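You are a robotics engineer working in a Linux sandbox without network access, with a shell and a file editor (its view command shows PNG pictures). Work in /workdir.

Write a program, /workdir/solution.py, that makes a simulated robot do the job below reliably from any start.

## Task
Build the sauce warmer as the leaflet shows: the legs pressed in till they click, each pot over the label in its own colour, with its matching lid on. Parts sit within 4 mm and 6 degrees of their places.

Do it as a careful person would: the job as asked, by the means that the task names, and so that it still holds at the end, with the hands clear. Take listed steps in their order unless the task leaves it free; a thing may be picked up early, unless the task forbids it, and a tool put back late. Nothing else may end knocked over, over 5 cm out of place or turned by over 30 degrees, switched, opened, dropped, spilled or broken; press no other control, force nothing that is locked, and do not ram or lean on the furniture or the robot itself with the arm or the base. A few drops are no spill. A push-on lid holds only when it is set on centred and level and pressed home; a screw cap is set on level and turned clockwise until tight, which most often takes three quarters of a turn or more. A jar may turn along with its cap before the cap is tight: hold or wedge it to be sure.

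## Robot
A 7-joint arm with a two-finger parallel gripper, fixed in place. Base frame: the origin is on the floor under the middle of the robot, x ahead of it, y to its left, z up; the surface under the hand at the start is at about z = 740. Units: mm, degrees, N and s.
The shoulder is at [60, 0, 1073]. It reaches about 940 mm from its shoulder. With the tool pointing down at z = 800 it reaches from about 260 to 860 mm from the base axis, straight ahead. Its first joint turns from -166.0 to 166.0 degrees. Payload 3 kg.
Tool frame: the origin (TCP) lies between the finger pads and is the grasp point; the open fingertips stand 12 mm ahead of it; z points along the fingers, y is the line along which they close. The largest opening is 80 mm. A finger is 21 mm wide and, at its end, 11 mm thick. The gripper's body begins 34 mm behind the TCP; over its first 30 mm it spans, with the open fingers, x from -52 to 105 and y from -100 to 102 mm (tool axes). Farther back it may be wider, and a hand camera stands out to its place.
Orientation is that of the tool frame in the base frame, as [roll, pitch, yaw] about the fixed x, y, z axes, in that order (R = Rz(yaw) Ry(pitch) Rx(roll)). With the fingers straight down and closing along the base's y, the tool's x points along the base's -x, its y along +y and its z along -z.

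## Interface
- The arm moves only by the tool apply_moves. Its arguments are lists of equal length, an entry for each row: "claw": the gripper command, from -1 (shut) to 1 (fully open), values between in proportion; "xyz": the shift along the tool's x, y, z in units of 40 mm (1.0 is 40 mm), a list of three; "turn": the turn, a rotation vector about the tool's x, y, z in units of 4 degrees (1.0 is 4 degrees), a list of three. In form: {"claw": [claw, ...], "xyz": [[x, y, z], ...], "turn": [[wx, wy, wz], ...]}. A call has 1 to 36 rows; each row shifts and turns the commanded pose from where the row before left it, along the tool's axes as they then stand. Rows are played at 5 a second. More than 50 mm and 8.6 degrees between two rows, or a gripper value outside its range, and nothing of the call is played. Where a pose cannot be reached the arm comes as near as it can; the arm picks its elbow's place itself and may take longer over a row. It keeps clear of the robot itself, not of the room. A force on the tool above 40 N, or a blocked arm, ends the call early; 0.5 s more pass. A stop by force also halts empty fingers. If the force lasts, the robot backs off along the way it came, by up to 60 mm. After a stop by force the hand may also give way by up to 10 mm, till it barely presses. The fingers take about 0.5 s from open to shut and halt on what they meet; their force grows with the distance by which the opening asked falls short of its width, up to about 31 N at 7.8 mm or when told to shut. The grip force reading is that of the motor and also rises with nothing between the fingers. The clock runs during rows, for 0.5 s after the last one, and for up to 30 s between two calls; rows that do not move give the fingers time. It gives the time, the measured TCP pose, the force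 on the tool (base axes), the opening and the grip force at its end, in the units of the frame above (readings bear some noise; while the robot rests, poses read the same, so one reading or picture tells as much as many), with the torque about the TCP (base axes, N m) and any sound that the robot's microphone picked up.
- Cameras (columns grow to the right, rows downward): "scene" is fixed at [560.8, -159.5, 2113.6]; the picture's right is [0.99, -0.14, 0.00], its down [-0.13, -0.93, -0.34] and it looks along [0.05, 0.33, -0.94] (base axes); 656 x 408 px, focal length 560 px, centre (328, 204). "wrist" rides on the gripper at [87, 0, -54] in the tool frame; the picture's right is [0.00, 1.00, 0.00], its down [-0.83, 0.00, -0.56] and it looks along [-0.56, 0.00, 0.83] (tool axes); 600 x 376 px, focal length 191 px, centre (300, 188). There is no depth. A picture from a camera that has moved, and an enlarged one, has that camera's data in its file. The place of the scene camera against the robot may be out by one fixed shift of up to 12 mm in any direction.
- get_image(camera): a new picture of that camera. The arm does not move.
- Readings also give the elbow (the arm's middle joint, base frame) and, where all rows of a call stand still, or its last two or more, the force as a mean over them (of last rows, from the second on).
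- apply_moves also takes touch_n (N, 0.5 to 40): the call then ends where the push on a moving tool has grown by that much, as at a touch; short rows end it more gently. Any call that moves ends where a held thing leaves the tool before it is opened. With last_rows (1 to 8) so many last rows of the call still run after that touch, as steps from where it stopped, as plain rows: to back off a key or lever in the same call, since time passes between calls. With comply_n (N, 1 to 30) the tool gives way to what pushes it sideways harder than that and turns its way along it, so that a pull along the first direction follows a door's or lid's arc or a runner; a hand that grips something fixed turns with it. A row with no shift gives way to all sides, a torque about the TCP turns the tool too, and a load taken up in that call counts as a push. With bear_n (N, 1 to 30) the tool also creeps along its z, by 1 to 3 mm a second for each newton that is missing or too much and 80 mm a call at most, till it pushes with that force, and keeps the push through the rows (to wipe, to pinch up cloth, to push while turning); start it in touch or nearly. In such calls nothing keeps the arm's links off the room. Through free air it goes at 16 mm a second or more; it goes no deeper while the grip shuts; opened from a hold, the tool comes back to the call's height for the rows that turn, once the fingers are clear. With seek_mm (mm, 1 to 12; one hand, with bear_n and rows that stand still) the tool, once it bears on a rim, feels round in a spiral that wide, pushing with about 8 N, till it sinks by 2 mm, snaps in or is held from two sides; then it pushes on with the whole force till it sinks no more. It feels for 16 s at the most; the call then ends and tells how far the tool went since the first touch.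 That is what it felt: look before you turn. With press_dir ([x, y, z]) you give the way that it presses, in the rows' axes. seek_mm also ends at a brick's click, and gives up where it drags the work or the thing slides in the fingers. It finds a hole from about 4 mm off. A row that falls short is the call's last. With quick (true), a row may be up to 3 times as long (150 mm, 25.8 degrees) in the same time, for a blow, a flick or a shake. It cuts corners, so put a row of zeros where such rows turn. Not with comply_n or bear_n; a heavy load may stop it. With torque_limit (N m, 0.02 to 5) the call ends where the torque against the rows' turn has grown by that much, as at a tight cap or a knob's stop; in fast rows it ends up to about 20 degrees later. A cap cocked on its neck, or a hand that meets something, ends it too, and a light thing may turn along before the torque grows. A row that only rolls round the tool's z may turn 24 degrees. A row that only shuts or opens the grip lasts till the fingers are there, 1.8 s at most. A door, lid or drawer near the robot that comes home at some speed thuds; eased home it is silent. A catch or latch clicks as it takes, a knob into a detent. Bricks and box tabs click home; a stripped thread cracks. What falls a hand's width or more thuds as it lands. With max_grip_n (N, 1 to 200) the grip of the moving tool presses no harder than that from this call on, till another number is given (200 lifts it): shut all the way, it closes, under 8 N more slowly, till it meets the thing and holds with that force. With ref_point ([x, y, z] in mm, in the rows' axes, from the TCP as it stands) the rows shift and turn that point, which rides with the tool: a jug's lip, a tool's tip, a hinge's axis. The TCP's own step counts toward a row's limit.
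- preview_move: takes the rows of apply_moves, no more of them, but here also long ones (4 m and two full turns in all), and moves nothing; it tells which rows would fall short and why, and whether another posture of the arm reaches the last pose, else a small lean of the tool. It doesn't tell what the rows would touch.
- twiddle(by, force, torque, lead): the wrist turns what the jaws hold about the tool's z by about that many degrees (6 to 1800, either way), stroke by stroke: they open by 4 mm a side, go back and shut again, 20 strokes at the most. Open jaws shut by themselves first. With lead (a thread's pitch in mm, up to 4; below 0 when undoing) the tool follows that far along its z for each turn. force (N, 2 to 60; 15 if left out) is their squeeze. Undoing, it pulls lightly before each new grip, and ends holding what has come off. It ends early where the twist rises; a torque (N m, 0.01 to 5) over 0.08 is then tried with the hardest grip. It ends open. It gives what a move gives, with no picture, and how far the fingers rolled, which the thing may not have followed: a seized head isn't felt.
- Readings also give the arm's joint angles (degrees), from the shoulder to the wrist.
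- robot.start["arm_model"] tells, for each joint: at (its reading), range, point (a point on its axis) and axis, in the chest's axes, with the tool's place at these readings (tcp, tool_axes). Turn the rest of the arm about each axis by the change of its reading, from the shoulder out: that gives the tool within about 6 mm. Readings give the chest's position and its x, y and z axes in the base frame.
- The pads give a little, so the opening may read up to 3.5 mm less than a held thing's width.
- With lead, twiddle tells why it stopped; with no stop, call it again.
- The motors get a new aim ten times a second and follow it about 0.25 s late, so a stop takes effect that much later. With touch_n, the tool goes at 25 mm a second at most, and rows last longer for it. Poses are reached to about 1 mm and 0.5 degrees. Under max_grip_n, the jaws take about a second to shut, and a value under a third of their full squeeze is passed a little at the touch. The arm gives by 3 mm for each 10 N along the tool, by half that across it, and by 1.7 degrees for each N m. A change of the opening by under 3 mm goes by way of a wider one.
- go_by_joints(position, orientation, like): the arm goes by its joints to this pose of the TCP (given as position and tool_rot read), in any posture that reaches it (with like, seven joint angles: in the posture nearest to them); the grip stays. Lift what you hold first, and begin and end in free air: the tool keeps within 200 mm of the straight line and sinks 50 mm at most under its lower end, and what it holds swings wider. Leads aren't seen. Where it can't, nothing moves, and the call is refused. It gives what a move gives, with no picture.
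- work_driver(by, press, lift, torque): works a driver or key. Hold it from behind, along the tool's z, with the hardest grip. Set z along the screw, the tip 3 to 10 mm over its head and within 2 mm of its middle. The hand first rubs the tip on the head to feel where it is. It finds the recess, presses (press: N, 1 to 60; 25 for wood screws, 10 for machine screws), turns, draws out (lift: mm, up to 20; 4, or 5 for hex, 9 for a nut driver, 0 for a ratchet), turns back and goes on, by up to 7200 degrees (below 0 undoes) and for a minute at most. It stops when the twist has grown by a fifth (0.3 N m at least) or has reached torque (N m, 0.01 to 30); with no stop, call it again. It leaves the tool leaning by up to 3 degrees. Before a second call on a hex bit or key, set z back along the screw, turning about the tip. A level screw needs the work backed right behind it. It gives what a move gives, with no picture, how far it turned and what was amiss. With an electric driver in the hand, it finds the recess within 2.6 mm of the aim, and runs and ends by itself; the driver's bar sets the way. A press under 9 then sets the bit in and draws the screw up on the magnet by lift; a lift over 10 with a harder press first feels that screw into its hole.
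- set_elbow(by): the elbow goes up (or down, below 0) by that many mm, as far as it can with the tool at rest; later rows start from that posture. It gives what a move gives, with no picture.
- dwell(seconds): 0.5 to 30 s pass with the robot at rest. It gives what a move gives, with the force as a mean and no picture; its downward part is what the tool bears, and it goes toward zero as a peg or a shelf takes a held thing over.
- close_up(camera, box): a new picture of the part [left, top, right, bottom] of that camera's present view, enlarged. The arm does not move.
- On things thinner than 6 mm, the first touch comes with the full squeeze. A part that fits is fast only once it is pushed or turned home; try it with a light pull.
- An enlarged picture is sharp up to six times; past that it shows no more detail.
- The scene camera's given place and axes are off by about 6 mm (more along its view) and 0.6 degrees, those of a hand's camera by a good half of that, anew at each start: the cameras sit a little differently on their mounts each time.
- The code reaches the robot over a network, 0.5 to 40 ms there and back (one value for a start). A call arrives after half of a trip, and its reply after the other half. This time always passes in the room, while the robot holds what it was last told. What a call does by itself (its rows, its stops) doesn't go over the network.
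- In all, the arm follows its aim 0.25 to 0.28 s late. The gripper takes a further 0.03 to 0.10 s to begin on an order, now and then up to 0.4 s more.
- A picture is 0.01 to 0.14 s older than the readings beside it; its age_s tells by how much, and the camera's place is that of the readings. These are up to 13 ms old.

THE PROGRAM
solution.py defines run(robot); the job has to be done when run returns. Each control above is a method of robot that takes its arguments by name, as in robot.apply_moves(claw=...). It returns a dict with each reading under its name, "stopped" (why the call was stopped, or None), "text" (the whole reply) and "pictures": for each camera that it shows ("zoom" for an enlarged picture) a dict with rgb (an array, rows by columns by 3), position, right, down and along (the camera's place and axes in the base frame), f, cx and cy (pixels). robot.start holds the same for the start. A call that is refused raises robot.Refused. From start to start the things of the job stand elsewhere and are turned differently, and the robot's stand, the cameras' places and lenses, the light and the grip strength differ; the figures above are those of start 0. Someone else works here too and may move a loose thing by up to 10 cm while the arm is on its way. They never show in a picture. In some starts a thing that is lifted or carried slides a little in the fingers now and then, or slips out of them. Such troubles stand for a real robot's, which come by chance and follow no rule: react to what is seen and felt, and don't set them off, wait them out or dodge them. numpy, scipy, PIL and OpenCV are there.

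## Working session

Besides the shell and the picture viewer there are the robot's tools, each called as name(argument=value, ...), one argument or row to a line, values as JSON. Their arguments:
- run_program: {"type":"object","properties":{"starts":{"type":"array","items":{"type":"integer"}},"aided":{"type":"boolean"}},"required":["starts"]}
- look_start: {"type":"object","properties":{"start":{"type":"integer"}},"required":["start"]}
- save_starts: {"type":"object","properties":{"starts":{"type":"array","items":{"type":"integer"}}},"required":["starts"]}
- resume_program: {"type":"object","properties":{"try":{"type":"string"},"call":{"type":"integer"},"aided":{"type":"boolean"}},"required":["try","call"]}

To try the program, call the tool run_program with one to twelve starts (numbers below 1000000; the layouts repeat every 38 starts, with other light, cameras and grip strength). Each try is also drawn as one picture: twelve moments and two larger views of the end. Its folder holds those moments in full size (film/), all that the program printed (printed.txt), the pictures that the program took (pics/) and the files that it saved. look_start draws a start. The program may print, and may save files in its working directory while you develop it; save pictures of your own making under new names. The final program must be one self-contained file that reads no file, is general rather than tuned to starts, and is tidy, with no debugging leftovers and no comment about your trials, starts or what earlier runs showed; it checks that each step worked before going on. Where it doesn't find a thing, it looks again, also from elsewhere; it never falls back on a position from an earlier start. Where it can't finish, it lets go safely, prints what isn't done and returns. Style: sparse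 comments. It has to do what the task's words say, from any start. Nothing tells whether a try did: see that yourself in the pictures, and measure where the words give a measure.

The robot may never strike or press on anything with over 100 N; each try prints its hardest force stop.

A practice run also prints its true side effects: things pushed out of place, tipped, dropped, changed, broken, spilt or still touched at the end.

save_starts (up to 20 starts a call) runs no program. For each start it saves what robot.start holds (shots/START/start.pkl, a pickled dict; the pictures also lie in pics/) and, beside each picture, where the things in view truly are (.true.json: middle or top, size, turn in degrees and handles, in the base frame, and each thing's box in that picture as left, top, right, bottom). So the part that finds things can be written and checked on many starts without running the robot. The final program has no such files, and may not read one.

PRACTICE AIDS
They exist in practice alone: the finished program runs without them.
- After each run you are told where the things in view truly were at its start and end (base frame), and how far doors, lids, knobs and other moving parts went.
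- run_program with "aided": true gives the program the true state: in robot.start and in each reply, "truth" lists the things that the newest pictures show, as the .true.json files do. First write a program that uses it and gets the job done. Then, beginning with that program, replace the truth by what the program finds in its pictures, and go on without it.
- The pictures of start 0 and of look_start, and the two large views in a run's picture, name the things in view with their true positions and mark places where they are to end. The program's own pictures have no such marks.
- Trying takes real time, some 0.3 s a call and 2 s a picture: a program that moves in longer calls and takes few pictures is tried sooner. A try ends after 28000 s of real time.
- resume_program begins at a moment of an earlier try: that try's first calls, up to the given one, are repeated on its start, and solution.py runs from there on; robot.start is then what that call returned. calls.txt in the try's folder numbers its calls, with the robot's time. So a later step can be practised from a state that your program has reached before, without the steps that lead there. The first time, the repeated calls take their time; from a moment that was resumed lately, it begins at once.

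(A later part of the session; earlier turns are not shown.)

```bash
cd /workdir && cat src/d_planner.py
```

```text
# ---------------------------------------------------------------- clearance and reach
# A solid is a row: x, y, yaw, half length, half width, rounding, height of its top, slope of its lean towards y.

def solid(T, half_x, half_y, top, x=0.0, y=0.0, rounding=0.0, lean=0.0):
    return (*apply(T, (x, y, 0))[:2], yaw_of(T), half_x, half_y, rounding, top, lean)


def post(T, radius, top, x=0.0, y=0.0):
    return solid(T, 0, 0, top, x, y, radius)


def distance(points, solid):
    """From points to a solid's side, seen from above."""
    x, y, yaw, half_x, half_y, rounding, _, lean = solid
    c, s, dx, dy = np.cos(np.radians(yaw)), np.sin(np.radians(yaw)), points[..., 0] - x, points[..., 1] - y
    along = abs(c * dx + s * dy) - half_x
    across = (abs(c * dy - s * dx - lean * (points[..., 2] - TABLE)) - half_y) / np.hypot(1, lean)
    return np.hypot(np.maximum(along, 0), np.maximum(across, 0)) + np.minimum(np.maximum(along, across), 0) - rounding


def beads(points, radius):
    return np.column_stack([points, np.full(len(points), radius)])


def shell(xs, ys, zs, radius):
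    """Beads lining a box from the inside."""
    p = grid(*(np.linspace(a + radius, b - radius, int(np.ceil((b - a - 2 * radius) / (1.5 * radius))) + 1)
               for a, b in (xs, ys, zs)))
    return beads(p[((p == p.min(0)) | (p == p.max(0))).any(1)], radius)


HAND = np.vstack([
    shell((-35, 38), (-100, 102), (-52, -34), 8), shell((-52, 50), (-100, 102), (-90, -42), 14),
    shell((-52, 50), (-100, 102), (-130, -80), 22), shell((78, 114), (-16, 16), (-85, -49), 7),
    beads(np.linspace((30, 0, -97), (90, 0, -72), 5), 15), beads([(0, 0, -150), (0, 0, -175)], 46),
    beads([(0, 0, -220)], 54)])
FOREARM = np.array([(0, 0, 58), (80, 0, 55), (80, 80, 45), (45, 160, 55), (0, 240, 62)])
SIGHT = beads(np.linspace((80, 0, -50), (30, 0, -14), 5), 8)
FINGER = np.vstack([shell((-10.5, 10.5), (0, 11), (-8, 12), 2), shell((-10.5, 10.5), (2, 19), (-21, -8), 4),
                    shell((-10.5, 10.5), (6, 27), (-34, -21), 4), shell((-9, 9), (20, 62), (-34, -23), 5.5)])


def wrist_of(T):
    """For one pose or many: the wrist's centre, its distance from the shoulder, the last joint's angle."""
    x, y, z, p = np.moveaxis(T[..., :3, :], -1, 0)
    out = p - 207 * z - SHOULDER
    out = unit(out - (out * z).sum(-1, keepdims=True) * z)
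    centre = p - 207 * z - 88 * out
    roll = np.degrees(np.arctan2((out * y).sum(-1), -(out * x).sum(-1)))
    return centre, np.linalg.norm(centre - SHOULDER, axis=-1), wrap(roll, -225.0)


def forearm_beads(poses):
    """Wrist and forearm with the elbow up, fanned out round the tool's axis because the arm picks its own elbow."""
    z, p = poses[:, :3, 2], poses[:, :3, 3]
    side = axle = unit(np.cross((0, 0, 1), p - SHOULDER))
    for _ in range(4):
        line = p - 207 * z - 88 * np.cross(z, axle) - SHOULDER
        stretch, line = np.linalg.norm(line, axis=1, keepdims=True), unit(line)
        dip = np.arccos(np.minimum((stretch ** 2 + 393 ** 2 - 327 ** 2) / (2 * 393 * stretch), 1)) + 0.21
        forearm = line * np.cos(dip) - unit((0, 0, 1) - line[:, 2:] * line) * np.sin(dip)
        axle = np.cross(z, forearm)
        axle = unit(axle * np.sign((axle * side).sum(1, keepdims=True)) + 0.03 * side)
    points = []
    for fan in np.radians((-25, 0, 25)):
        turned = axle * np.cos(fan) + np.cross(z, axle) * np.sin(fan)
        centre = p - 207 * z - 88 * np.cross(z, turned)
        points += [centre + across * turned - back * forearm for across, back, _ in FOREARM]
    return np.stack(points, 1), np.tile(FOREARM[:, 2], 3)


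def strain(T):
    """0 for an easy pose, growing towards the arm's limits, infinite beyond them."""
    _, stretch, roll = wrist_of(T)
    radius = np.linalg.norm(T[..., :2, 3] - SHOULDER[:2], axis=-1)
    reached = (stretch > 230) & (stretch < 714) & (abs(roll + 45) < 151) & (radius > 235)
    return np.where(reached, 2.5 * ramp(stretch, 690, 714) + ramp(abs(roll + 45), 120, 150), np.inf)


def clearance(poses, gap, solids, load=None):
    """Room between the solids and the hand with its load at each pose. Heights, being surer, count threefold."""
    finger = FINGER + (0, gap / 2, 0, 0)
    body = np.vstack([HAND, finger, finger * (1, -1, 1, 1)] + ([] if load is None else [load]))
    points, radii = forearm_beads(poses)
    points = np.hstack([body[:, :3] @ poses[:, :3, :3].transpose(0, 2, 1) + poses[:, None, :3, 3], points])
    radii = np.r_[body[:, 3], radii]
    low = points[..., 2] - radii
    room, lowest = np.minimum(low[:, :len(HAND)].min(1) - TRAY_FLOOR - 3, 30.0), low.min(0)
    middle = points.mean(0)
    reach = radii + 30 + 1.2 * np.linalg.norm(points - middle, axis=-1).max(0)
    for thing in solids:
        near = (lowest < thing[6] + 10) & (distance(middle, thing) < reach)
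        if near.any():
            level = distance(points[:, near], thing) - radii[near]
            room = np.minimum(room, np.maximum(level, 3 * (low[:, near] - thing[6])).min(1))
    return room


def crowding(room):
    return np.where(room < -1.0, np.inf, 12 * np.exp(-np.maximum(room, -1) / 3.0))


def between(A, B, share):
    """A pose on the way from A to B that turns the hand the way its last joint allows."""
    def split(T):
        yaw = np.degrees(np.arctan2(-T[0, 1], T[1, 1]))
        rest = Rotation.from_matrix((inverse(hand_pose((0, 0, 0), yaw)) @ T)[:3, :3]).as_rotvec(degrees=True)
        roll = wrist_of(T)[2]
        near = azimuth(A[:3, 3]) + wrap(azimuth(T[:3, 3]) - azimuth(A[:3, 3])) - roll
        return np.r_[T[:3, 3], near + wrap(yaw - near), rest]

    v = split(A) * (1 - share) + split(B) * share
    return hand_pose(v[:3], v[3]) @ twist(np.r_[0, 0, 0, v[4:]])


def path(A, B, step):
    turn = sum(turn_between(between(A, B, k / 4), between(A, B, (k + 1) / 4)) for k in range(4))
    n = int(max(np.linalg.norm(A[:3, 3] - B[:3, 3]) / step, turn / 8)) + 1
    return [between(A, B, (k + 1) / n) for k in range(n)]


def turn_between(A, B):
    return np.degrees(np.arccos(np.clip((np.trace(A[:3, :3].T @ B[:3, :3]) - 1) / 2, -1, 1)))


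def route(A, B, gap, solids, load=None):
    """Poses along a clear way from A to B, straight or bowed to one side. A load is carried as low as can be."""
    line = np.array([A] + path(A, B, 30))
    if load is not None:
        line[:, 2, 3] = min(A[2, 3], B[2, 3])
    side = unit(np.cross((0, 0, 1), B[:3, 3] - A[:3, 3]))
    swell = abs(np.sin(np.linspace(0, np.pi, len(line))))[:, None] ** 0.7
    steps = abs(np.subtract.outer(*[np.arange(len(line))] * 2))
    best = (np.inf, [shifted(T, z=max(1060 - T[2, 3], 0)) for T in (A, B)])
    for bow in (0, 50, -50, 100, -100, 170, -170):
        if 0.2 * abs(bow) >= best[0]:
            break
        poses, needed = line.copy(), np.full(len(line), np.inf)
        poses[:, :3, 3] += bow * swell * side
        for lift in (0, 10, 20, 35, 50, 70, 90, 115, 145, 180, 230, 290):
            blocked = np.flatnonzero(np.isinf(needed))
            if len(blocked):
                needed[blocked[clearance(shifted(poses[blocked], z=lift), gap, solids, load) > 15]] = lift
        if np.isfinite(needed).all():
            lifts = (needed - 45 * np.maximum(steps - 1, 0)).max(1)
            poses[:, 2, 3] += lifts
            for end, T in ((0, A), (-1, B)):
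                poses[:, 2, 3] = np.maximum(poses[:, 2, 3], T[2, 3] - 45 * np.maximum(steps[end] - 1, 0))
            stretch = wrist_of(poses)[1]
            if stretch.max() < 715 and stretch.min() > 220:
                best = min(best, (lifts.mean() + 0.2 * abs(bow), list(poses)), key=lambda b: b[0])
    return best[1] + [B]


# ---------------------------------------------------------------- parts and grips

@dataclass(frozen=True)
class Kind:
    tiers: tuple        # radius and top of each section
    tips: tuple         # heights on the part at which the fingertips may stand, best first
    width: float
    openings: tuple
    middle: float
    rests: tuple        # lean and height of the middle for each way that it can lie
    doubt: tuple        # how loosely such a pose is known
    hinges: tuple       # for standing it up: heights of the grip at first and at last, width there, the hand's turn


KINDS = {
    "tealight": Kind(((18.5, 16),), (8.5, 10.6), 36.4, (52, 45), 8, ((90, 18.5),), (4, 4, 4, 5, 5, 0), ((9, 9, 37, 60),)),
    "leg": Kind(((6, 104),), (66,), 11.3, (28,), 52, ((90, 6), (85, 10), (95, 10), (80, 15), (100, 15)), (0.7, 3, 5, 2, 1, 0),
                ((88, 84, 12, 0), (76, 72, 12, 0))),
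    "plate": Kind((), (-10,), 29.8, (44,), 2.5, (), (5, 5, 6, 4, 3, 3), ()),
    "pot": Kind(((29, 50),), (39.5,), 56.0, (76, 68), 25, ((82, 27),), (4, 4, 4, 5, 5, 0), ((44, 43, 58, 0),)),
    "lid": Kind(((27, 12), (8, 30)), (14.5,), 14.7, (34,), 15, ((45, 17), (136, 15)), (4, 4, 4, 5, 5, 0), ((8.5, 8, 54, 60),)),
}


@dataclass(eq=False)
class Part:
    kind: str
    colour: str
    T: np.ndarray = None
    seat: int = None
    floor: float = TABLE
    misses: int = 0
    bad_grips: tuple = ()

    @property
    def name(self):
        return f"{self.colour} {self.kind}".strip()

    @property
    def fallen(self):
        return lean_of(self.T) > 50

    def solids(self):
        if self.kind == "plate":
            return [solid(self.T, 135, 45, apply(self.T, grid((-135, 135), (-45, 45), (5,)))[:, 2].max())]
        along, slope = pose(*self.T[:3, 3], heading(self.T)), np.hypot(*self.T[:2, 2])
        return [solid(along, top * slope / 2, 0, self.T[2, 3] + max(top * self.T[2, 2], 0) + r * slope, top * slope / 2, 0, r)
                for r, top in KINDS[self.kind].tiers]

    def hull(self, T):
        if self.kind == "plate":
            return apply(T, grid((-137, 137), (-47, 47), (-2, 7)))
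        return apply(T, np.vstack([circle(r + 2, z, n=12)[:, :3] for r, top in KINDS[self.kind].tiers for z in (0, top)]))

    def beads(self, held):
        if self.kind == "plate":
            body = shell((-138, 138), (-48, 48), (-8, 12), 10)
        else:
            r, slide = KINDS[self.kind].tiers[0][0], 22 if self.kind == "leg" else 8
            body = shell((-r, r), (-r, r), (-slide, 12 - slide), 6) * (0.85, 0.85, 1, 1)
        return np.column_stack([apply(held, body[:, :3]), body[:, 3]])


@dataclass(eq=False)
class Grip:
    local: np.ndarray   # the tool in the part's frame
    width: float
    opening: float
    cost: float
    tool: np.ndarray = None
    swing: np.ndarray = None


def tip_drop(tilt):
    return 12 * np.cos(np.radians(tilt)) + 10.5 * abs(np.sin(np.radians(tilt)))


def grips_for(kind):
    spec = KINDS[kind]
    for tilt in (0, 8, 15, 22, 30, 37, 44, -8, -15, -22, -30):
        drop = tip_drop(tilt)
        cost = abs(tilt) / (12 if tilt > 0 else 6) * (2 if kind in ("leg", "plate") else 1)
        if kind == "plate":
            for side, yaw in grid((-1, 1), (0, 180)):
                yield Grip(hand_pose((side * PITCH / 2, 0, spec.tips[0] + drop), yaw + 90, tilt), 29.8, 44, cost)
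                yield Grip(hand_pose((0, side * 35.5, spec.tips[0] + drop), yaw, tilt), 18.7, 34, cost + 3)
            continue
        for i, tip in enumerate(spec.tips):
            for j, opening in enumerate(spec.openings):
                yield Grip(hand_pose((0, 0, tip + drop), 0, tilt), spec.width, opening, cost + 2 * i + j)


def turns_of(kind, turning=True):
    if kind == "plate":
        return (0, 180) if turning else (0,)
    return np.arange(0, 360, 5.0)


def likeness(poses, failed):
    return sum(8.0 * ((abs(poses - T) * (1, 1, 1, 0.02)).max((-1, -2)) < 0.3) for T in failed)


def best_pose(place, local, turns, gap, solids, roll=0.0, extra=None, avoid=()):
    """Cheapest tool pose that has local at place, of these turns about the vertical, and its cost."""
    poses = np.array([place @ pose(yaw=turn) @ local for turn in turns])
    cost = strain(poses) + abs(wrist_of(poses)[2] - roll) / 150
    cost += likeness(poses, avoid)
    reached = np.isfinite(cost)
    if reached.any():
        cost[reached] += crowding(clearance(poses[reached], gap, solids, extra))
    return cost.min(), poses[cost.argmin()]


def plan_swing(part, solids):
    """Best path for a hand that stands a fallen part up about the lower edge of its foot."""
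    spec, lean, best = KINDS[part.kind], lean_of(part.T), (np.inf, None)
    radius = spec.tiers[0][0]
    edge = apply(pose(*part.T[:3, 3], heading(part.T)) @ pitched(lean), (radius, 0, 0))
    for (n, (first, last, width, turn)), tilt, flip in product(enumerate(spec.hinges), (0, 15, -15, 30, -30), (0, 180)):
        swing = []
        for share in np.linspace(0, 1, 19):
            frame = pose(*edge[:2], edge[2] + share * (part.floor - edge[2]), heading(part.T)) @ pitched(lean * (1 - share))
            hinge = apply(frame, (-radius, 0, first + (last - first) * share))
            pitch = tilt + turn * (0.5 - share)
            swing.append(pose(*hinge + (0, 0, tip_drop(pitch) - 5), heading(part.T)) @ pitched(pitch) @ hand_pose((0, 0, 0), flip))
        swing = np.array(swing)
        cost = 2 * n + abs(tilt) / 8 + strain(swing).max() + likeness(swing[0], part.bad_grips)
        if cost < best[0]:
            cost += crowding(min(clearance(swing[:1], width + 12, solids)[0], clearance(swing, width, solids).min()))
            best = min(best, (cost, Grip(None, width, width + 12, cost, swing[0], swing)), key=lambda o: o[0])
    return best


def plan_grip(part, seat, solids):
    """Best grip that can both take the part where it lies and, if seat is given, put it there."""
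    if part.fallen:
        return plan_swing(part, solids)
    best = (np.inf, None)
    for grip in sorted(grips_for(part.kind), key=lambda g: g.cost):
        if grip.cost >= best[0]:
            break
        cost, grip.tool = best_pose(part.T, grip.local, turns_of(part.kind, False), grip.opening, solids,
                                    extra=SIGHT, avoid=part.bad_grips)
        if seat is not None and cost + grip.cost < best[0]:
            cost += best_pose(seat, grip.local, turns_of(part.kind), grip.width + 10, solids, wrist_of(grip.tool)[2])[0]
        best = min(best, (cost + grip.cost, grip), key=lambda o: o[0])
    return best


class World:
    def __init__(self):
        self.base = self.rack = self.leaflet = None
        self.trays, self.labels = [], COLOURS
        self.parts = [Part(kind, "") for kind in ["plate"] + ["leg"] * 4 + ["tealight"] * 3]
        self.parts += [Part(kind, colour) for kind in ("lid", "pot") for colour in COLOURS]

    def every(self, kind, colour=None):
        return [p for p in self.parts if p.kind == kind and colour in (None, p.colour)]

    def seated(self, kind):
        return {p.seat: p for p in self.every(kind) if p.seat is not None}

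    def floor(self, T):
        """Height of what lies under a place."""
        if (abs((inverse(self.base) @ T)[:2, 3]) < (145, 63.5)).all():
            return BASE_TOP + (PLATE_SEAT + 5) * (bool(self.seated("plate")) and T[2, 3] > BASE_TOP + 50)
        inside = any((abs((inverse(tray) @ T)[:2, 3]) < (116, 156)).all() for tray in self.trays)
        return TRAY_FLOOR if inside else TABLE

    def seat(self, kind, k, measured=True):
        x = (k - 1) * PITCH
        if kind == "leg":
            return self.base @ pose(CORNERS[k][0], CORNERS[k][1] + ROW, LEG_SEAT)
        if kind == "plate":
            return self.base @ pose(0, ROW, PLATE_SEAT)
        place = self.base @ pose(x, ROW, {"tealight": WELL_SEAT, "pot": POT_SEAT, "lid": LID_SEAT}[kind])
        if measured and kind == "pot" and self.seated("plate"):
            holes = [self.seated("plate")[0].T @ pose(s * x) for s in (-1, 1)]
            place[:2, 3] = (place + min(holes, key=lambda hole: apart(hole, place)))[:2, 3] / 2
        if measured and kind == "lid" and k in self.seated("pot"):
            place[:2, 3] = (place + self.seated("pot")[k].T)[:2, 3] / 2
        return place

    def loose(self, *kinds):
        return [p for p in self.parts if p.kind in kinds and p.seat is None and p.T is not None]

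    def lost(self, *kinds):
        return [p for p in self.parts if p.kind in kinds and p.T is None]

    def move_warmer(self, change):
        self.base = change @ self.base
        for part in self.parts:
            if part.seat is not None:
                part.T = change @ part.T

    def solids(self, *without, finished=False):
        found = []
        if self.base is not None:
            found.append(solid(self.base, 145, 63.5, BASE_TOP))
        if self.rack is not None:
            found.append(solid(self.rack, 110, 13, self.rack[2, 3]))
        if self.leaflet is not None:
            found += [solid(self.leaflet, 212, 60, TABLE + 270, y=57, lean=0.5), solid(self.leaflet, 1500, 50, 2000, y=245)]
        for tray in self.trays:
            found += [solid(tray, 3, 160, TRAY_RIM, x=s * 117.5) for s in (-1, 1)]
            found += [solid(tray, 120, 3, TRAY_RIM, y=s * 157.5) for s in (-1, 1)]
        for part in self.parts:
            if part not in without and part.T is not None:
                found += part.solids()
        if finished:
            found.append(solid(self.base, 135, 45, BASE_TOP + 90, y=ROW))
            found += [s for k in range(3) for kind in ("pot", "lid") for s in Part(kind, "", self.seat(kind, k, False)).solids()]
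        return np.array(found).reshape(-1, 8)
```

```bash
cd /workdir && cat src/a_geometry.py src/b_views.py
```

```text
"""Builds the sauce warmer: tealights, legs, plate, pots, lids. Units: mm, degrees, N."""
from contextlib import suppress
from copy import copy
from dataclasses import dataclass
from itertools import permutations, product

import cv2
import numpy as np
from scipy.ndimage import gaussian_filter, gaussian_filter1d, map_coordinates
from scipy.optimize import least_squares, minimize
from scipy.spatial.transform import Rotation

TABLE = 740.0
TRAY_FLOOR, TRAY_RIM = TABLE + 4, TABLE + 14
BASE_TOP = TABLE + 22
SHOULDER = np.array([60.0, 0.0, 1073.0])
COLOURS = ("red", "black", "pink")

# Places on the base, from the middle of its top; the labels lie towards -y.
PITCH, ROW, LABEL_ROW = 82.2, 8.4, -49.8
CORNERS = [(x, y) for x in (-124.2, 124.2) for y in (-34.1, 34.1)]
LEG_SEAT, WELL_SEAT, PLATE_SEAT, POT_SEAT, LID_SEAT = -14.0, -6.0, 78.0, 45.0, 88.0


# ---------------------------------------------------------------- geometry

def pose(x=0.0, y=0.0, z=0.0, yaw=0.0):
    T = np.eye(4)
    c, s = np.cos(np.radians(yaw)), np.sin(np.radians(yaw))
    T[:2, :2] = [[c, -s], [s, c]]
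    T[:3, 3] = x, y, z
    return T


def twist(v):
    """Pose from a shift and a rotation vector."""
    T = np.eye(4)
    T[:3, :3] = Rotation.from_rotvec(v[3:], degrees=True).as_matrix()
    T[:3, 3] = v[:3]
    return T


def pitched(angle):
    return twist([0, 0, 0, 0, angle, 0])


def hand_pose(p, yaw, tilt=0.0):
    """Fingers down, leaning by tilt towards the camera's side, which faces yaw + 180."""
    return pose(*p, yaw) @ pitched(180.0 + tilt)


def inverse(T):
    return np.linalg.inv(T)


def apply(T, points):
    return np.asarray(points, float) @ T[:3, :3].T + T[:3, 3]


def shifted(T, x=0.0, y=0.0, z=0.0):
    return pose(x, y, z) @ T


def yaw_of(T):
    return np.degrees(np.arctan2(T[1, 0], T[0, 0]))


def lean_of(T):
    return np.degrees(np.arccos(np.clip(T[2, 2], -1, 1)))


def heading(T):
    """The way that a thing leans or lies, from its foot to its top."""
    return np.degrees(np.arctan2(T[1, 2], T[0, 2]))


def azimuth(p):
    return np.degrees(np.arctan2(p[1] - SHOULDER[1], p[0] - SHOULDER[0]))


def wrap(angle, low=-180.0):
    return (angle - low) % 360.0 + low


def apart(A, B):
    return np.hypot(*(A[:2, 3] - B[:2, 3]))


def unit(v):
    return v / np.maximum(np.linalg.norm(v, axis=-1, keepdims=True), 1e-9)


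def grid(*axes):
    return np.stack(np.meshgrid(*axes, indexing="ij"), -1).reshape(-1, len(axes)).astype(float)


# ---------------------------------------------------------------- pictures

WOOD = np.array([170.0, 128.0, 90.0])
HUE_STEPS = ((0, 0), (-0.25, 0.39), (-0.44, 0.14), (-0.19, 0.27))   # log red and blue over green: wood, slate, tray, paper


def ramp(x, low, high):
    return np.clip((x - low) / (high - low), 0, 1)


def colour_classes(rgb):
    """Soft colour classes of white-balanced pixels."""
    r, g, b = np.moveaxis(np.log(rgb + 8.0), -1, 0)
    u, v, light = r - g, b - g, rgb.mean(-1)
    neutral = ramp(abs(u), 0.24, 0.15) * ramp(abs(v), 0.28, 0.18)
    green = ramp(u, -0.02, -0.09) * ramp(u, -0.6, -0.45) * ramp(v, 0.03, -0.05) * ramp(v, -0.5, -0.38)
    warm = ramp(u, 0.38, 0.55)
    return {
        "wood": ramp(abs(u - 0.29), 0.2, 0.12) * ramp(v, -0.14, -0.22) * ramp(light, 35, 60),
        "green": green,
        "red": ramp(u, 0.55, 0.8) * ramp(v, 0.08, -0.02),
        "pink": warm * ramp(v, 0.02, 0.12),
        "black": ramp(light, 85, 45) * ramp(abs(u - 0.05), 0.3, 0.2) * ramp(v, -0.16, -0.06) * (1 - green),
        "slate": ramp(light, 140, 100) * ramp(abs(u), 0.2, 0.1) * ramp(v, -0.1, -0.02),
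        "pale": ramp(light, 90, 140) * neutral * (1 - green),
    }


class Eye:
    """What is learnt about the wrist camera: its true seat on the hand and its colour gains."""

    def __init__(self):
        self.mount = np.zeros(6)
        self.gain = np.ones(3)

    def balance(self, views, middle):
        """Sets the gains by the wood: the hue that has the other large surfaces at their known steps from it."""
        points = middle + grid(*[np.arange(-400, 400, 6)] * 2, (0,))[None]
        rgb = np.concatenate([v.sample(v.raw, v.project(points))[v.sees(v.project(points))] for v in views]) + 1.0
        hues = np.log(rgb[:, ::2] / rgb[:, 1:2])
        counts = gaussian_filter(np.histogram2d(*hues.T, bins=151, range=[(-1.51, 1.51)] * 2)[0], 2)
        casts = grid(np.arange(-0.2, 0.8, 0.02), np.arange(-0.9, 0.2, 0.02))
        votes = sum(np.log(map_coordinates(counts, (casts + step + 1.5).T / 0.02, order=1) + 0.1) for step in HUE_STEPS)
        wood = np.linalg.norm(hues - casts[votes.argmax()], axis=1) < 0.1
        if wood.any():
            self.gain = WOOD / np.median(rgb[wood], 0)


class View:
    def __init__(self, picture, eye, tool, gap):
        self.eye, self.tool = eye, tool
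        self.raw = np.asarray(picture["rgb"], np.float32)[..., :3]
        self.f, self.centre = picture["f"], np.array([picture["cx"], picture["cy"]])
        self.given = np.eye(4)
        self.given[:3] = np.column_stack([picture[k] for k in ("right", "down", "along", "position")])
        self.free = np.ones(self.raw.shape[:2], bool)
        self.hide_hand(gap)
        self.known = None

    def camera(self, mount=None):
        return self.given @ twist(self.eye.mount if mount is None else mount)

    def project(self, points, mount=None):
        q = apply(inverse(self.camera(mount)), points)
        return self.centre + self.f * q[..., :2] / np.maximum(q[..., 2:], 1.0)

    def hide(self, points):
        """Leaves out what lies behind the hull of these points."""
        uv = np.clip(self.project(points), -2e4, 2e4).astype(np.int32)
        self.free = cv2.fillConvexPoly(self.free.astype(np.uint8), cv2.convexHull(uv), 0) > 0

    def hide_hand(self, gap):
        m = 1.5 if self.eye.mount.any() else 4.0
        self.hide(apply(self.tool, grid((-32, 32 + m), (-104, 104), (-60, -34 + m))))
        for side in (-1, 1):
            def section(inner, outer, z):
                return grid((-10.5 - m, 10.5 + m), side * (gap / 2 + np.array([inner - m, outer + m])), (z,))
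            self.hide(apply(self.tool, np.vstack([section(0, 11, 12 + m), section(0, 11, -8)])))
            self.hide(apply(self.tool, np.vstack([section(0, 11, -8), section(8, 27, -34)])))

    def without(self, hulls):
        view = copy(self)
        for points in hulls:
            view.hide(points)
        return view

    def vivid(self):
        """The view with its colours raised and its shading played down."""
        view, level = copy(self), np.log(self.raw * self.eye.gain + 8)
        light = level.mean(-1, keepdims=True)
        view.raw = ((100 + 300 * (level - light) + 40 * (light - 4.5)) / self.eye.gain).astype(np.float32)
        return view

    def sample(self, image, uv):
        uv = (uv - 0.5).astype(np.float32)
        return cv2.remap(image, uv[..., 0], uv[..., 1], cv2.INTER_LINEAR)

    def sees(self, uv):
        return self.sample(self.free.astype(np.float32), uv) > 0.99

    def classes(self):
        if self.known is None:
            self.known = colour_classes(cv2.GaussianBlur(self.raw, (0, 0), 0.7) * self.eye.gain.astype(np.float32))
        return self.known

    def compare(self, earlier):
        """Adds the class "new": what an earlier picture from the same place didn't show, table and trays apart."""
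        marks = grid((-100, 100), (-100, 100), (TABLE,)) + self.tool[:3, 3] * (1, 1, 0)
        warp = cv2.getPerspectiveTransform(*(v.project(marks).astype(np.float32) for v in (earlier, self)))
        now, then = (cv2.GaussianBlur(rgb, (0, 0), 0.7) for rgb in
                     (self.raw, cv2.warpPerspective(earlier.raw, warp, self.free.shape[::-1], borderMode=cv2.BORDER_REPLICATE)))
        then *= np.median((now[self.free] + 1) / (then[self.free] + 1), 0)
        change = np.maximum(now - cv2.dilate(then, None), cv2.erode(then, None) - now).max(-1) / (0.1 * then.mean(-1) + 5)
        known = self.classes()
        known["new"] = (ramp(change, 0.4, 1.4) * (1 - known["green"]) * (1 - 0.7 * known["wood"])).astype(np.float32)

    def share(self, colour, points):
        """How much of these points has that colour; None if they aren't in view."""
        uv = self.project(points)[None]
        seen = self.sees(uv)
        return float(self.sample(self.classes()[colour], uv)[seen].mean()) if seen.mean() > 0.4 else None


def patch(half_x, half_y, x=0.0, y=0.0):
    return grid(np.linspace(-half_x, half_x, int(half_x) + 1) + x, np.linspace(-half_y, half_y, int(half_y) + 1) + y)


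def frame(half_x, half_y, width):
    p = patch(half_x + width, half_y + width)
    return p[(abs(p[:, 0]) >= half_x) | (abs(p[:, 1]) >= half_y)]


def annulus(inner, outer, x=0.0):
    p = patch(outer, outer)
    r = np.hypot(*p.T)
    return p[(r >= inner) & (r <= outer)] + (x, 0)


class Chart:
    """The views' colour classes, merged on level planes."""

    def __init__(self, views, centre, radius, cell):
        self.views, self.cell = views, cell
        self.origin = np.asarray(centre[:2], float) - radius
        steps = np.arange(0, 2 * radius + 1, cell)
        self.xy = np.stack(np.meshgrid(steps, steps), -1) + self.origin
        self.warps, self.layers = {}, {}

    def layer(self, colour, z):
        if z not in self.warps:
            points = np.dstack([self.xy, np.full(self.xy.shape[:2], z)])
            self.warps[z] = []
            for view in self.views:
                uv, ray = view.project(points), points - view.camera()[:3, 3]
                weight = view.sees(uv) * ray[..., 2] ** 2 / (ray ** 2).sum(-1)
                self.warps[z].append((uv, (weight ** 1.5).astype(np.float32)))
        if (colour, z) not in self.layers:
            total = sum(w * v.sample(sum(v.classes()[c] for c in colour.split("+")), uv)
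                        for v, (uv, w) in zip(self.views, self.warps[z]))
            self.layers[colour, z] = total / (sum(w for _, w in self.warps[z]) + 0.01)
        return self.layers[colour, z]

    def response(self, template, yaw):
        total = 0
        for colour, z, points, weight in template:
            cells = np.rint(points @ pose(yaw=yaw)[:2, :2].T / self.cell).astype(int)
            n = abs(cells).max()
            kernel = np.zeros((2 * n + 1, 2 * n + 1), np.float32)
            np.add.at(kernel, (cells[:, 1] + n, cells[:, 0] + n), weight / len(cells))
            total = total + cv2.filter2D(self.layer(colour, z), -1, kernel, borderType=cv2.BORDER_CONSTANT)
        return total

    def score(self, template, x, y, yaw):
        total = 0.0
        for colour, z, points, weight in template:
            cells = (points @ pose(yaw=yaw)[:2, :2].T + (x, y) - self.origin) / self.cell
            total += weight * map_coordinates(self.layer(colour, z), cells.T[::-1], order=1).mean()
        return total

    def find(self, template, yaws=(0.0,), allowed=True):
        """Best place of a template, a list of (colour, height, points, weight), and its score."""
        best = (-np.inf,)
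        for yaw in yaws:
            response = np.where(allowed, self.response(template, yaw), -9.0)
            at = np.unravel_index(response.argmax(), response.shape)
            best = max(best, (response[at], *self.xy[at], yaw))
        if best[0] < 0:
            return pose(*best[1:3], 0, best[3]), 0.0
        start = np.array(best[1:])
        result = minimize(lambda v: -self.score(template, *v), start, method="Nelder-Mead", options={
            "initial_simplex": np.vstack([start, start + np.diag([self.cell, self.cell, 2.0])]),
            "xatol": 0.2, "fatol": 1e-3, "maxfev": 120})
        return pose(*result.x[:2], 0, result.x[2] if len(yaws) > 1 else yaws[0]), -result.fun

    def beyond(self, poses, distance):
        mask = np.ones(self.xy.shape[:2], bool)
        for T in poses:
            mask &= np.hypot(*np.moveaxis(self.xy - T[:2, 3], -1, 0)) > distance
        return mask


def plate_template(z):
    holes = np.vstack([annulus(0, 20, k * PITCH) for k in (-1, 0, 1)])
    sheet = patch(132, 42)
    sheet = sheet[np.hypot((sheet[:, 0] + PITCH / 2) % PITCH - PITCH / 2, sheet[:, 1]) > 29]
    return [("pale", z, sheet, 0.5), ("green+wood", z, sheet, -0.5),
            ("green+wood", z, holes, 0.25), ("green+wood", z, frame(139, 49, 8), 0.25)]


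BASE_TEMPLATE = [("slate", BASE_TOP, patch(140, 46, y=13), 0.6), ("slate", BASE_TOP, frame(156, 75, 10), -0.5),
                 ("red+pink", BASE_TOP, patch(118, 7, y=LABEL_ROW), 1.0)]
TRAY_TEMPLATE = [("green", TRAY_RIM - 2, frame(106, 146, 12), 1.0), ("green", TRAY_RIM - 2, frame(122, 162, 12), -1.0)]
RACK_TEMPLATE = [("wood", TABLE + 26, patch(104, 10), 0.6), ("green", TABLE + 26, patch(104, 10), -0.4),
                 ("green", TABLE + 26, frame(112, 16, 8), 0.4)]
LEAFLET_TEMPLATE = [("pale", TABLE, patch(204, 7, y=10), 1.0), ("pale", TABLE, patch(230, 7, y=-10), -0.6),
                    ("pale", TABLE, np.vstack([patch(9, 6, x, 6) for x in (-226, 226)]), -0.6),
                    ("wood+green", TABLE, patch(230, 20, y=-24), 0.5)]


def part_template(kind, colour, floor):
    if kind == "plate":
        return plate_template(floor + 5)
    if kind == "tealight":
        return [("pale", floor + 16, annulus(0, 16), 1.0), ("pale", floor + 16, annulus(22, 28), -1.0)]
    if kind == "lid":
        z = floor + 10
        own = [(colour, z, annulus(0, 24), 0.7), (colour, z, annulus(32, 38), -0.7)]
    else:
        z = floor + 48
        own = [(colour, z, annulus(23, 28), 1.0), (colour, z, annulus(33, 39), -0.7), (colour, z, annulus(0, 18), -0.3)]
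    return own + [("green+wood", z, annulus(0, 25), -0.3), ("green+wood", z, annulus(33, 39), 0.3)]


def fallen_template(kind, colour, floor):
    if kind == "leg":
        sides = np.vstack([patch(46, 3, y=y) for y in (-16, 16)])
        return [("new", floor + 7, patch(46, 3), 1.0), ("new", floor + 7, sides, -0.7)]
    if kind == "plate":
        return plate_template(floor + 12)
    z, r = {"tealight": (floor + 14, 13), "pot": (floor + 30, 22), "lid": (floor + 12, 18)}[kind]
    return [(c, z, points, weight) for c in ("new", colour or "pale")
            for points, weight in ((annulus(0, r), 0.5), (annulus(r + 16, r + 22), -0.3))]
```

```bash
cd /workdir && cat src/c_edges.py; cat devlog.py; cat build.py; cat t_end.py; cat sl.sh
```

```text
# ---------------------------------------------------------------- edge fitting
# An outline has a row for each edge point: place, tangent, outward direction, the sign of the step in
# brightness going outward (0: any), the side it shows on (1: near, -1: far, 0: all), and its rounding.
FLANK = 2

def rows(places, tangents, normals, step, side, rounding=0.0):
    n = len(places)
    columns = [np.broadcast_to(c, (n, 3)) for c in (places, tangents, normals)]
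    return np.hstack(columns + [np.tile((step, side, rounding), (n, 1))])


def circle(r, z, x=0.0, y=0.0, step=0, side=0, rounding=0.0, n=40):
    a = np.linspace(0, 2 * np.pi, n, endpoint=False)
    out = np.column_stack([np.cos(a), np.sin(a), 0 * a])
    return rows((x, y, z) + r * out, np.cross((0, 0, 1), out), out, step, side, rounding)


def flanks(r, low, high, n=14, taper=0.0):
    """The two silhouette lines of an upright cylinder or cone; facing() puts them where an eye sees them."""
    places = np.linspace((r, 0, low), (r - taper * (high - low), 0, high), n)
    return np.vstack([rows(places, (-taper, 0, 1), (0, s, 0), 0, FLANK) for s in (-1, 1)])


def rim(r, z, face, n=32):
    """The edge of a cylinder's top (face 1) or bottom (face -1), for a view from any side."""
    near = circle(r, z, side=1, n=n)
    return np.vstack([near, rows(near[:, :3], near[:, 3:6], (0, 0, face), 0, 1)])


def facing(outline, eye):
    """The part of an outline that shows from there."""
    outline = outline.copy()
    flank = outline[:, 10] == FLANK
    r, side = outline[flank, 0], outline[flank, 7]
    angle = np.arctan2(eye[1], eye[0]) + side * np.arccos(np.minimum(r / np.hypot(*eye[:2]), 1))
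    outline[flank, 6:8] = np.column_stack([np.cos(angle), np.sin(angle)])
    outline[flank, :2] = outline[flank, 6:8] * r[:, None]
    outline[flank, 3:5] = outline[flank, 6:8] * outline[flank, 3:4]
    return outline[flank | (((eye - outline[:, :3]) * outline[:, 6:9]).sum(1) * outline[:, 10] >= 0)]


def rectangle(half_x, half_y, z, x=0.0, y=0.0, step=0, side=0, spacing=5.0):
    parts = []
    for out, depth, half in (((1, 0, 0), half_x, half_y), ((0, 1, 0), half_y, half_x)):
        along = np.linspace(-0.85, 0.85, max(5, int(2 * half / spacing)))[:, None] * half
        for normal in (np.array(out), -np.array(out)):
            tangent = np.cross((0, 0, 1), normal)
            parts.append(rows((x, y, z) + normal * depth + along * tangent, tangent, normal, step, side))
    return np.vstack(parts)


def base_outline(holes=range(4), wells=range(3)):
    parts = [rectangle(145, 63.5, 0, step=1, side=-1, spacing=9)]
    parts += [rectangle(39.5, 10.25, 0, k * PITCH, LABEL_ROW, step=-1) for k in (-1, 0, 1)]
    parts += [circle(6.25, 0, CORNERS[k][0], CORNERS[k][1] + ROW, step=1, n=32) for k in holes]
    parts += [circle(20, 0, (k - 1) * PITCH, ROW, step=1) for k in wells]
    return np.vstack(parts)


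def plate_outline(holes=range(3), pins=True):
    parts = [rectangle(135, 45, 5, spacing=6)] + [circle(26, 5, (k - 1) * PITCH, n=48) for k in holes]
    return np.vstack(parts + [circle(4.25, 5, x, y, n=12) for x, y in CORNERS if pins])


RACK_PLACES = (-90.0, -30.0, 30.0, 90.0)
RACK_OUTLINE = np.vstack([rectangle(110, 13, 0, side=-1)] + [circle(7, 0, x, step=1, n=24) for x in RACK_PLACES])
LEG_TOP = np.vstack([circle(5.9, 91.3, step=-1, side=1), flanks(3.6, 94, 98.5, 2), flanks(3.3, 100.2, 103, 4, 0.5),
                     circle(1.3, 104, side=-1, n=12)])
OUTLINES = {
    "tealight": circle(18.55, 16, n=60),
    "pot": np.vstack([circle(22, 50, n=60), circle(28.4, 48.9, side=-1, rounding=0.5), circle(29, 39, side=1),
                      circle(24.9, 4.6, side=1)]),
    "lid": np.vstack([circle(26.9, 10.4, side=-1, n=60), circle(26.8, 7.1, side=1, n=60), circle(6.3, 30.5, n=20),
                      circle(7.9, 28.8, side=-1, n=20)]),
    "leg": np.vstack([LEG_TOP, flanks(6, 22, 84, 10)]),
    "plate": plate_outline(),
}
ALL_ROUND = {
    "tealight": np.vstack([rim(18.55, 16, 1), rim(18.5, 0.2, -1), flanks(18.5, 2, 14, 6)]),
    "pot": np.vstack([rim(28.6, 49, 1), rim(22, 50, 1)[32:], circle(29, 39, side=1), rim(24.6, 0.5, -1), flanks(25, 5, 34, 10),
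                      flanks(29, 40, 47, 4)]),
    "lid": np.vstack([rim(26.9, 10.2, 1), rim(26.8, 7.1, -1), rim(7.5, 29.5, 1, 12), rim(21, 0.3, -1)[32:]]),
    "leg": np.vstack([flanks(6, 3, 89, 24), flanks(3.6, 93, 98.5, 9), flanks(3.3, 100.2, 103, 5, 0.5), rim(5.6, 0, -1, 16),
                      rim(5.8, 91.6, 1, 16)]),
    "plate": OUTLINES["plate"],
}


class Scan:
    """Edge strength across each visible point of an outline in one view, over +-width mm."""

    def __init__(self, view, outline, T, width, mount=None):
        self.view = view
        camera = view.camera(mount)
        outline = facing(outline, apply(inverse(T), camera[:3, 3]))
        at = lambda d: view.project(apply(T, outline[:, :3] + d), mount)
        uv = at(0)
        normal = unit(at(0.1 * outline[:, 3:6]) - uv) @ [[0, 1], [-1, 0]]
        normal *= np.sign(((at(0.1 * outline[:, 6:9]) - uv) * normal).sum(1))[:, None]
        mm = np.maximum(apply(inverse(camera) @ T, outline[:, :3])[:, 2], 1.0) / view.f
        typical = np.median(mm)
        self.step = max(typical / 2, width / 40)
        blur = max(0.9 * typical, 0.25, width / 12)
        reach, margin = int(max(width, 1.5 * typical) / self.step) + 1, int(2 * blur / self.step) + 1
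        offsets = np.arange(-reach - margin, reach + margin + 1) * self.step
        path = uv[:, None] + normal[:, None] * ((offsets + outline[:, 11:]) / mm[:, None])[..., None]
        seen = view.sees(path)
        keep = seen[:, reach + margin]
        colour = view.sample(view.raw, path) * view.eye.gain
        slope = gaussian_filter1d(colour, blur / self.step, axis=1, order=1) * (2.5 * blur / self.step)
        strength = np.where(outline[:, 9:10] == 0, np.sqrt((slope ** 2).mean(-1)), slope.mean(-1) * outline[:, 9:10])
        strength /= np.sqrt(colour.mean((1, 2)) + 20)[:, None]
        clear = cv2.erode(seen.astype(np.uint8), np.ones((1, 2 * margin + 1), np.uint8))
        self.strength = np.maximum(strength * clear, 0)[keep, margin:-margin]
        self.offsets = offsets[margin:-margin]
        self.points, self.uv, self.across = outline[keep, :3], uv[keep], (normal * mm[:, None])[keep]
        self.pixel = typical

    def moved(self, T, mount):
        return ((self.view.project(apply(T, self.points), mount) - self.uv) * self.across).sum(1)

    def edges(self):
        """Offset and weight of the likeliest edge at each point."""
        s = self.strength
        peaks = (s[:, 1:-1] >= s[:, :-2]) & (s[:, 1:-1] > s[:, 2:])
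        nearness = 1 - 0.6 * (self.offsets[1:-1] / self.offsets[-1]) ** 2
        k = (s[:, 1:-1] * peaks * nearness).argmax(1)
        i = np.arange(len(s))
        a, b, c = s[i, k], s[i, k + 1], s[i, k + 2]
        offset = self.offsets[k + 1] + self.step * np.clip(0.5 * (a - c) / (a - 2 * b + c - 1e-9), -1, 1)
        return offset, peaks[i, k] * ramp(b, 0.25, 1.2)

    def votes(self, shifts):
        k = np.clip(np.rint((shifts - self.offsets[0]) / self.step).astype(int), -1, len(self.offsets))
        return np.pad(np.tanh(self.strength / 1.5), ((0, 0), (0, 1)))[np.arange(len(k))[:, None], k].sum(0)


def fit(views, outline, start, spread, search=0.0, widths=(3.0, 2.0, 1.2, 1.0), calibrate=False):
    """Moves an outline onto the views' edges; returns its pose and the share of it that was found.

    spread is the doubt in each of the six freedoms of start (0: fixed). With search, shifts up to
    that size, and turns in proportion, are tried first. With calibrate, the camera's seat on the hand is fitted as well.
    """
    if not views:
        return start, 0.0
    eye = views[0].eye
    spread = np.r_[spread, (3, 3, 3, 0.5, 0.5, 0.5) if calibrate else np.zeros(6)]
    free = np.flatnonzero(spread)
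    x = np.r_[np.zeros(6), eye.mount]

    def linearise(width):
        scans = [Scan(v, outline, start @ twist(x[:6]), width, x[6:]) for v in views]
        scans = [s for s in scans if len(s.points) > 3]
        if not scans:
            return scans, None
        nudged = [x + 0.02 * np.eye(12)[k] for k in free]
        return scans, [np.column_stack([s.moved(start @ twist(n[:6]), n[6:]) / 0.02 for n in nudged]) for s in scans]

    if search:
        box = spread * search / spread[:3].max()
        scans, slopes = linearise(1.2 * search + 0.7 * np.radians(box[3:6].max()) * abs(outline[:, :3]).max())
        dice, best = np.random.default_rng(0), np.zeros((1, len(free)))
        for scale in (1.0, 0.3, 0.2, 0.1, 0.05) if scans else ():
            trials = np.repeat(best, 200 * len(free) ** 2 // len(best), 0)
            trials = np.clip(trials + scale * box[free] * dice.uniform(-1, 1, trials.shape), -box[free], box[free])
            best = trials[np.argsort(-sum(s.votes(J @ trials.T) for s, J in zip(scans, slopes)))[:40]]
        x[free] += best[0]
    found = 0.0
    for width in widths:
        scans, slopes = linearise(width)
        if not scans:
            return start, 0.0
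        offset, weight = (np.concatenate(c) for c in zip(*(s.edges() for s in scans)))
        pixel = np.concatenate([np.full(len(s.points), s.pixel) for s in scans])
        J, change, prior = np.vstack(slopes), np.zeros(len(free)), 1 / spread[free] ** 2
        noise = np.hypot(0.15, 0.3 * pixel)
        for _ in range(6):
            w = 0.3 * weight / noise ** 2 / (1 + ((offset - J @ change) / np.maximum(noise, width / 4)) ** 2)
            change = np.linalg.solve(J.T * w @ J + np.diag(prior), J.T @ (w * offset) - prior * x[free])
        x[free] += change
        found = float(np.mean(weight * (abs(offset - J @ change) < 2.5 * noise)))
    if calibrate:
        eye.mount = x[6:]
    return start @ twist(x[:6]), found


def fit_about(pivot, views, outline, start, *args):
    """Like fit, with the turns taken about a point of the outline's frame."""
    T, found = fit(views, outline - np.pad(pivot, (0, 9)), start @ pose(*pivot), *args)
    return T @ inverse(pose(*pivot)), found


LEVEL = np.array([5, 5, 0, 0, 0, 3.0])
STANDING = np.array([5, 5, 0, 0, 0, 0.0])
LEANING = np.array([0.8, 0.8, 0, 4, 4, 0])


# ---- development logging only
np.set_printoptions(suppress=True, precision=2, linewidth=200)
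import pickle as _pk, time as _time
_LOG = open('log.txt', 'w'); _STATE = {'n': 0, 't': 0}; _CALLS = []
def log(*a):
    print(f"[{_STATE['n']} {_STATE['t']:.0f}s]", *[f'{x:.2f}' if isinstance(x, float) else x for x in a], file=_LOG, flush=True)
class _Spy:
    def __init__(s, r):
        s.r = r; s.start = r.start; s.Refused = r.Refused; s.known = []; s.note(r.start)
    def note(s, rep):
        p = rep.get('position')
        if p is not None: s.p = np.array(p); s.gap = rep['finger_gap']; _STATE['t'] = rep['t']
        T = rep.get('truth') or []
        for t in T:
            same = [k for k in s.known if k['name'] == t['name']]
            d = lambda k: np.linalg.norm(np.subtract(k['centre'], t['centre']))
            if same and min(map(d, same)) < 2.5 and min(same, key=d).get('tilt') == t.get('tilt'): continue
            far = np.linalg.norm(np.array(t['centre']) - s.p) > 70
            if same and far and (len(same) >= {'tealight': 3, 'warmer leg': 4}.get(t['name'], 1)): log('   TRUTH', t['name'], t['centre'], 'yaw', t.get('yaw'), 'tilt', t.get('tilt'), 'was', min(same, key=d)['centre'], 'tcp', s.p)
            if far: s.known.append(t)
    def __getattr__(s, name):
        def call(**kw):
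            rep = getattr(s.r, name)(**kw); _STATE['n'] += 1
            s.note(rep)
            if rep.get('stopped') and 'changed by as much' not in rep['stopped']: log('   STOP', rep['stopped'])
            if rep.get('heard'): log('   HEARD', rep['heard'])
            _CALLS.append((_STATE['n'], name, kw, {k: v for k, v in rep.items() if k not in ('pictures', 'text')}))
            return rep
        return call
_run = run
def run(robot):
    try:
        _run(_Spy(robot))
    finally:
        _pk.dump(_CALLS, open('calls.pkl', 'wb')); log('end')
_FITS = []; _fit = fit; _look = Arm.look; _NPIC = [0]
def _look2(self, *a, **k):
    v = _look(self, *a, **k); v.index = _NPIC[0]; v.gap = 80 if len(a) > 2 and a[2] else self.gap; _NPIC[0] += 1; return v
Arm.look = _look2
def fit(views, outline, start, *a, **k):
    import sys
    r = _fit(views, outline, start, *a, **k); fr = sys._getframe(1); part = fr.f_locals.get('part')
    if not views: return r
    _FITS.append(dict(who=fr.f_code.co_name, name=getattr(part, 'name', ''), kind=getattr(part, 'kind', ''), seat=getattr(part, 'seat', None), views=[(v.index, v.tool, v.gap) for v in views], outline=outline, start=start, args=a, kw=k, out=r,
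                      mount=views[0].eye.mount.copy(), gain=views[0].eye.gain.copy(), n=_STATE['n']))
    return r
_run2 = run
def run(robot):
    try:
        _run2(robot)
    finally:
        _pk.dump(_FITS, open('fits.pkl', 'wb'))
_run3 = run
def run(robot):
    try:
        _run3(robot)
    except Exception:
        import traceback; log('CRASH', traceback.format_exc()); print('CRASH')
import glob,sys
src=''.join(open(f).read() for f in sorted(glob.glob('/workdir/src/[a-z]_*.py')))
open('/workdir/core.py','w').write(src)
if len(sys.argv)>1:
    extra=''.join(open(f).read() for f in sys.argv[1:] if f!='final')
    open('/workdir/solution.py','w').write(src+extra)
import pickle,glob,sys,numpy as np
np.set_printoptions(suppress=True,precision=1,linewidth=200)
for d in sorted(glob.glob(f'runs/{sys.argv[1]}*')):
    try: C=pickle.load(open(d+'/calls.pkl','rb'))
    except FileNotFoundError: continue
    last={}; first=None
    for n,_,_,r in C:
        for t in r.get('truth') or []:
            last[t['name']]=t
            if t['name']=='slate base' and first is None: first=t
    if 'slate base' not in last: continue
    b=last['slate base']; a=np.radians(b['yaw']); R=np.array([[np.cos(a),np.sin(a)],[-np.sin(a),np.cos(a)]])
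    row=[]
    for k,t in last.items():
        if 'plate' in k or 'pot' in k and 'tray' not in k:
            p=R@(np.array(t['centre'][:2])-b['centre'][:2]); p[0]=(p[0]+41.1)%82.2-41.1; p[1]=abs(p[1])-8.4
            row.append((k.split()[-1][:2]+k[0],p))
    print(d[-9:],'base moved',np.subtract(b['centre'],first['centre'])[:2],' '.join(f'{k}{p}' for k,p in sorted(row,key=lambda r:r[0])))
#!/bin/bash
# short log: sl.sh RUN [from] [to]
grep -v -E "confirm|candidate|seek|\] tray|\] rack|\] plate |above |at grip|HEARD" runs/$1/log.txt | awk -v a=${2:-0} -v b=${3:-99999} '{n=substr($1,2)+0; if ($1 !~ /^\[/ || (n>=a && n<=b)) print}' | sed -E 's/ was \[[^]]*\]//; s/ +/ /g' | cut -c1-150
```

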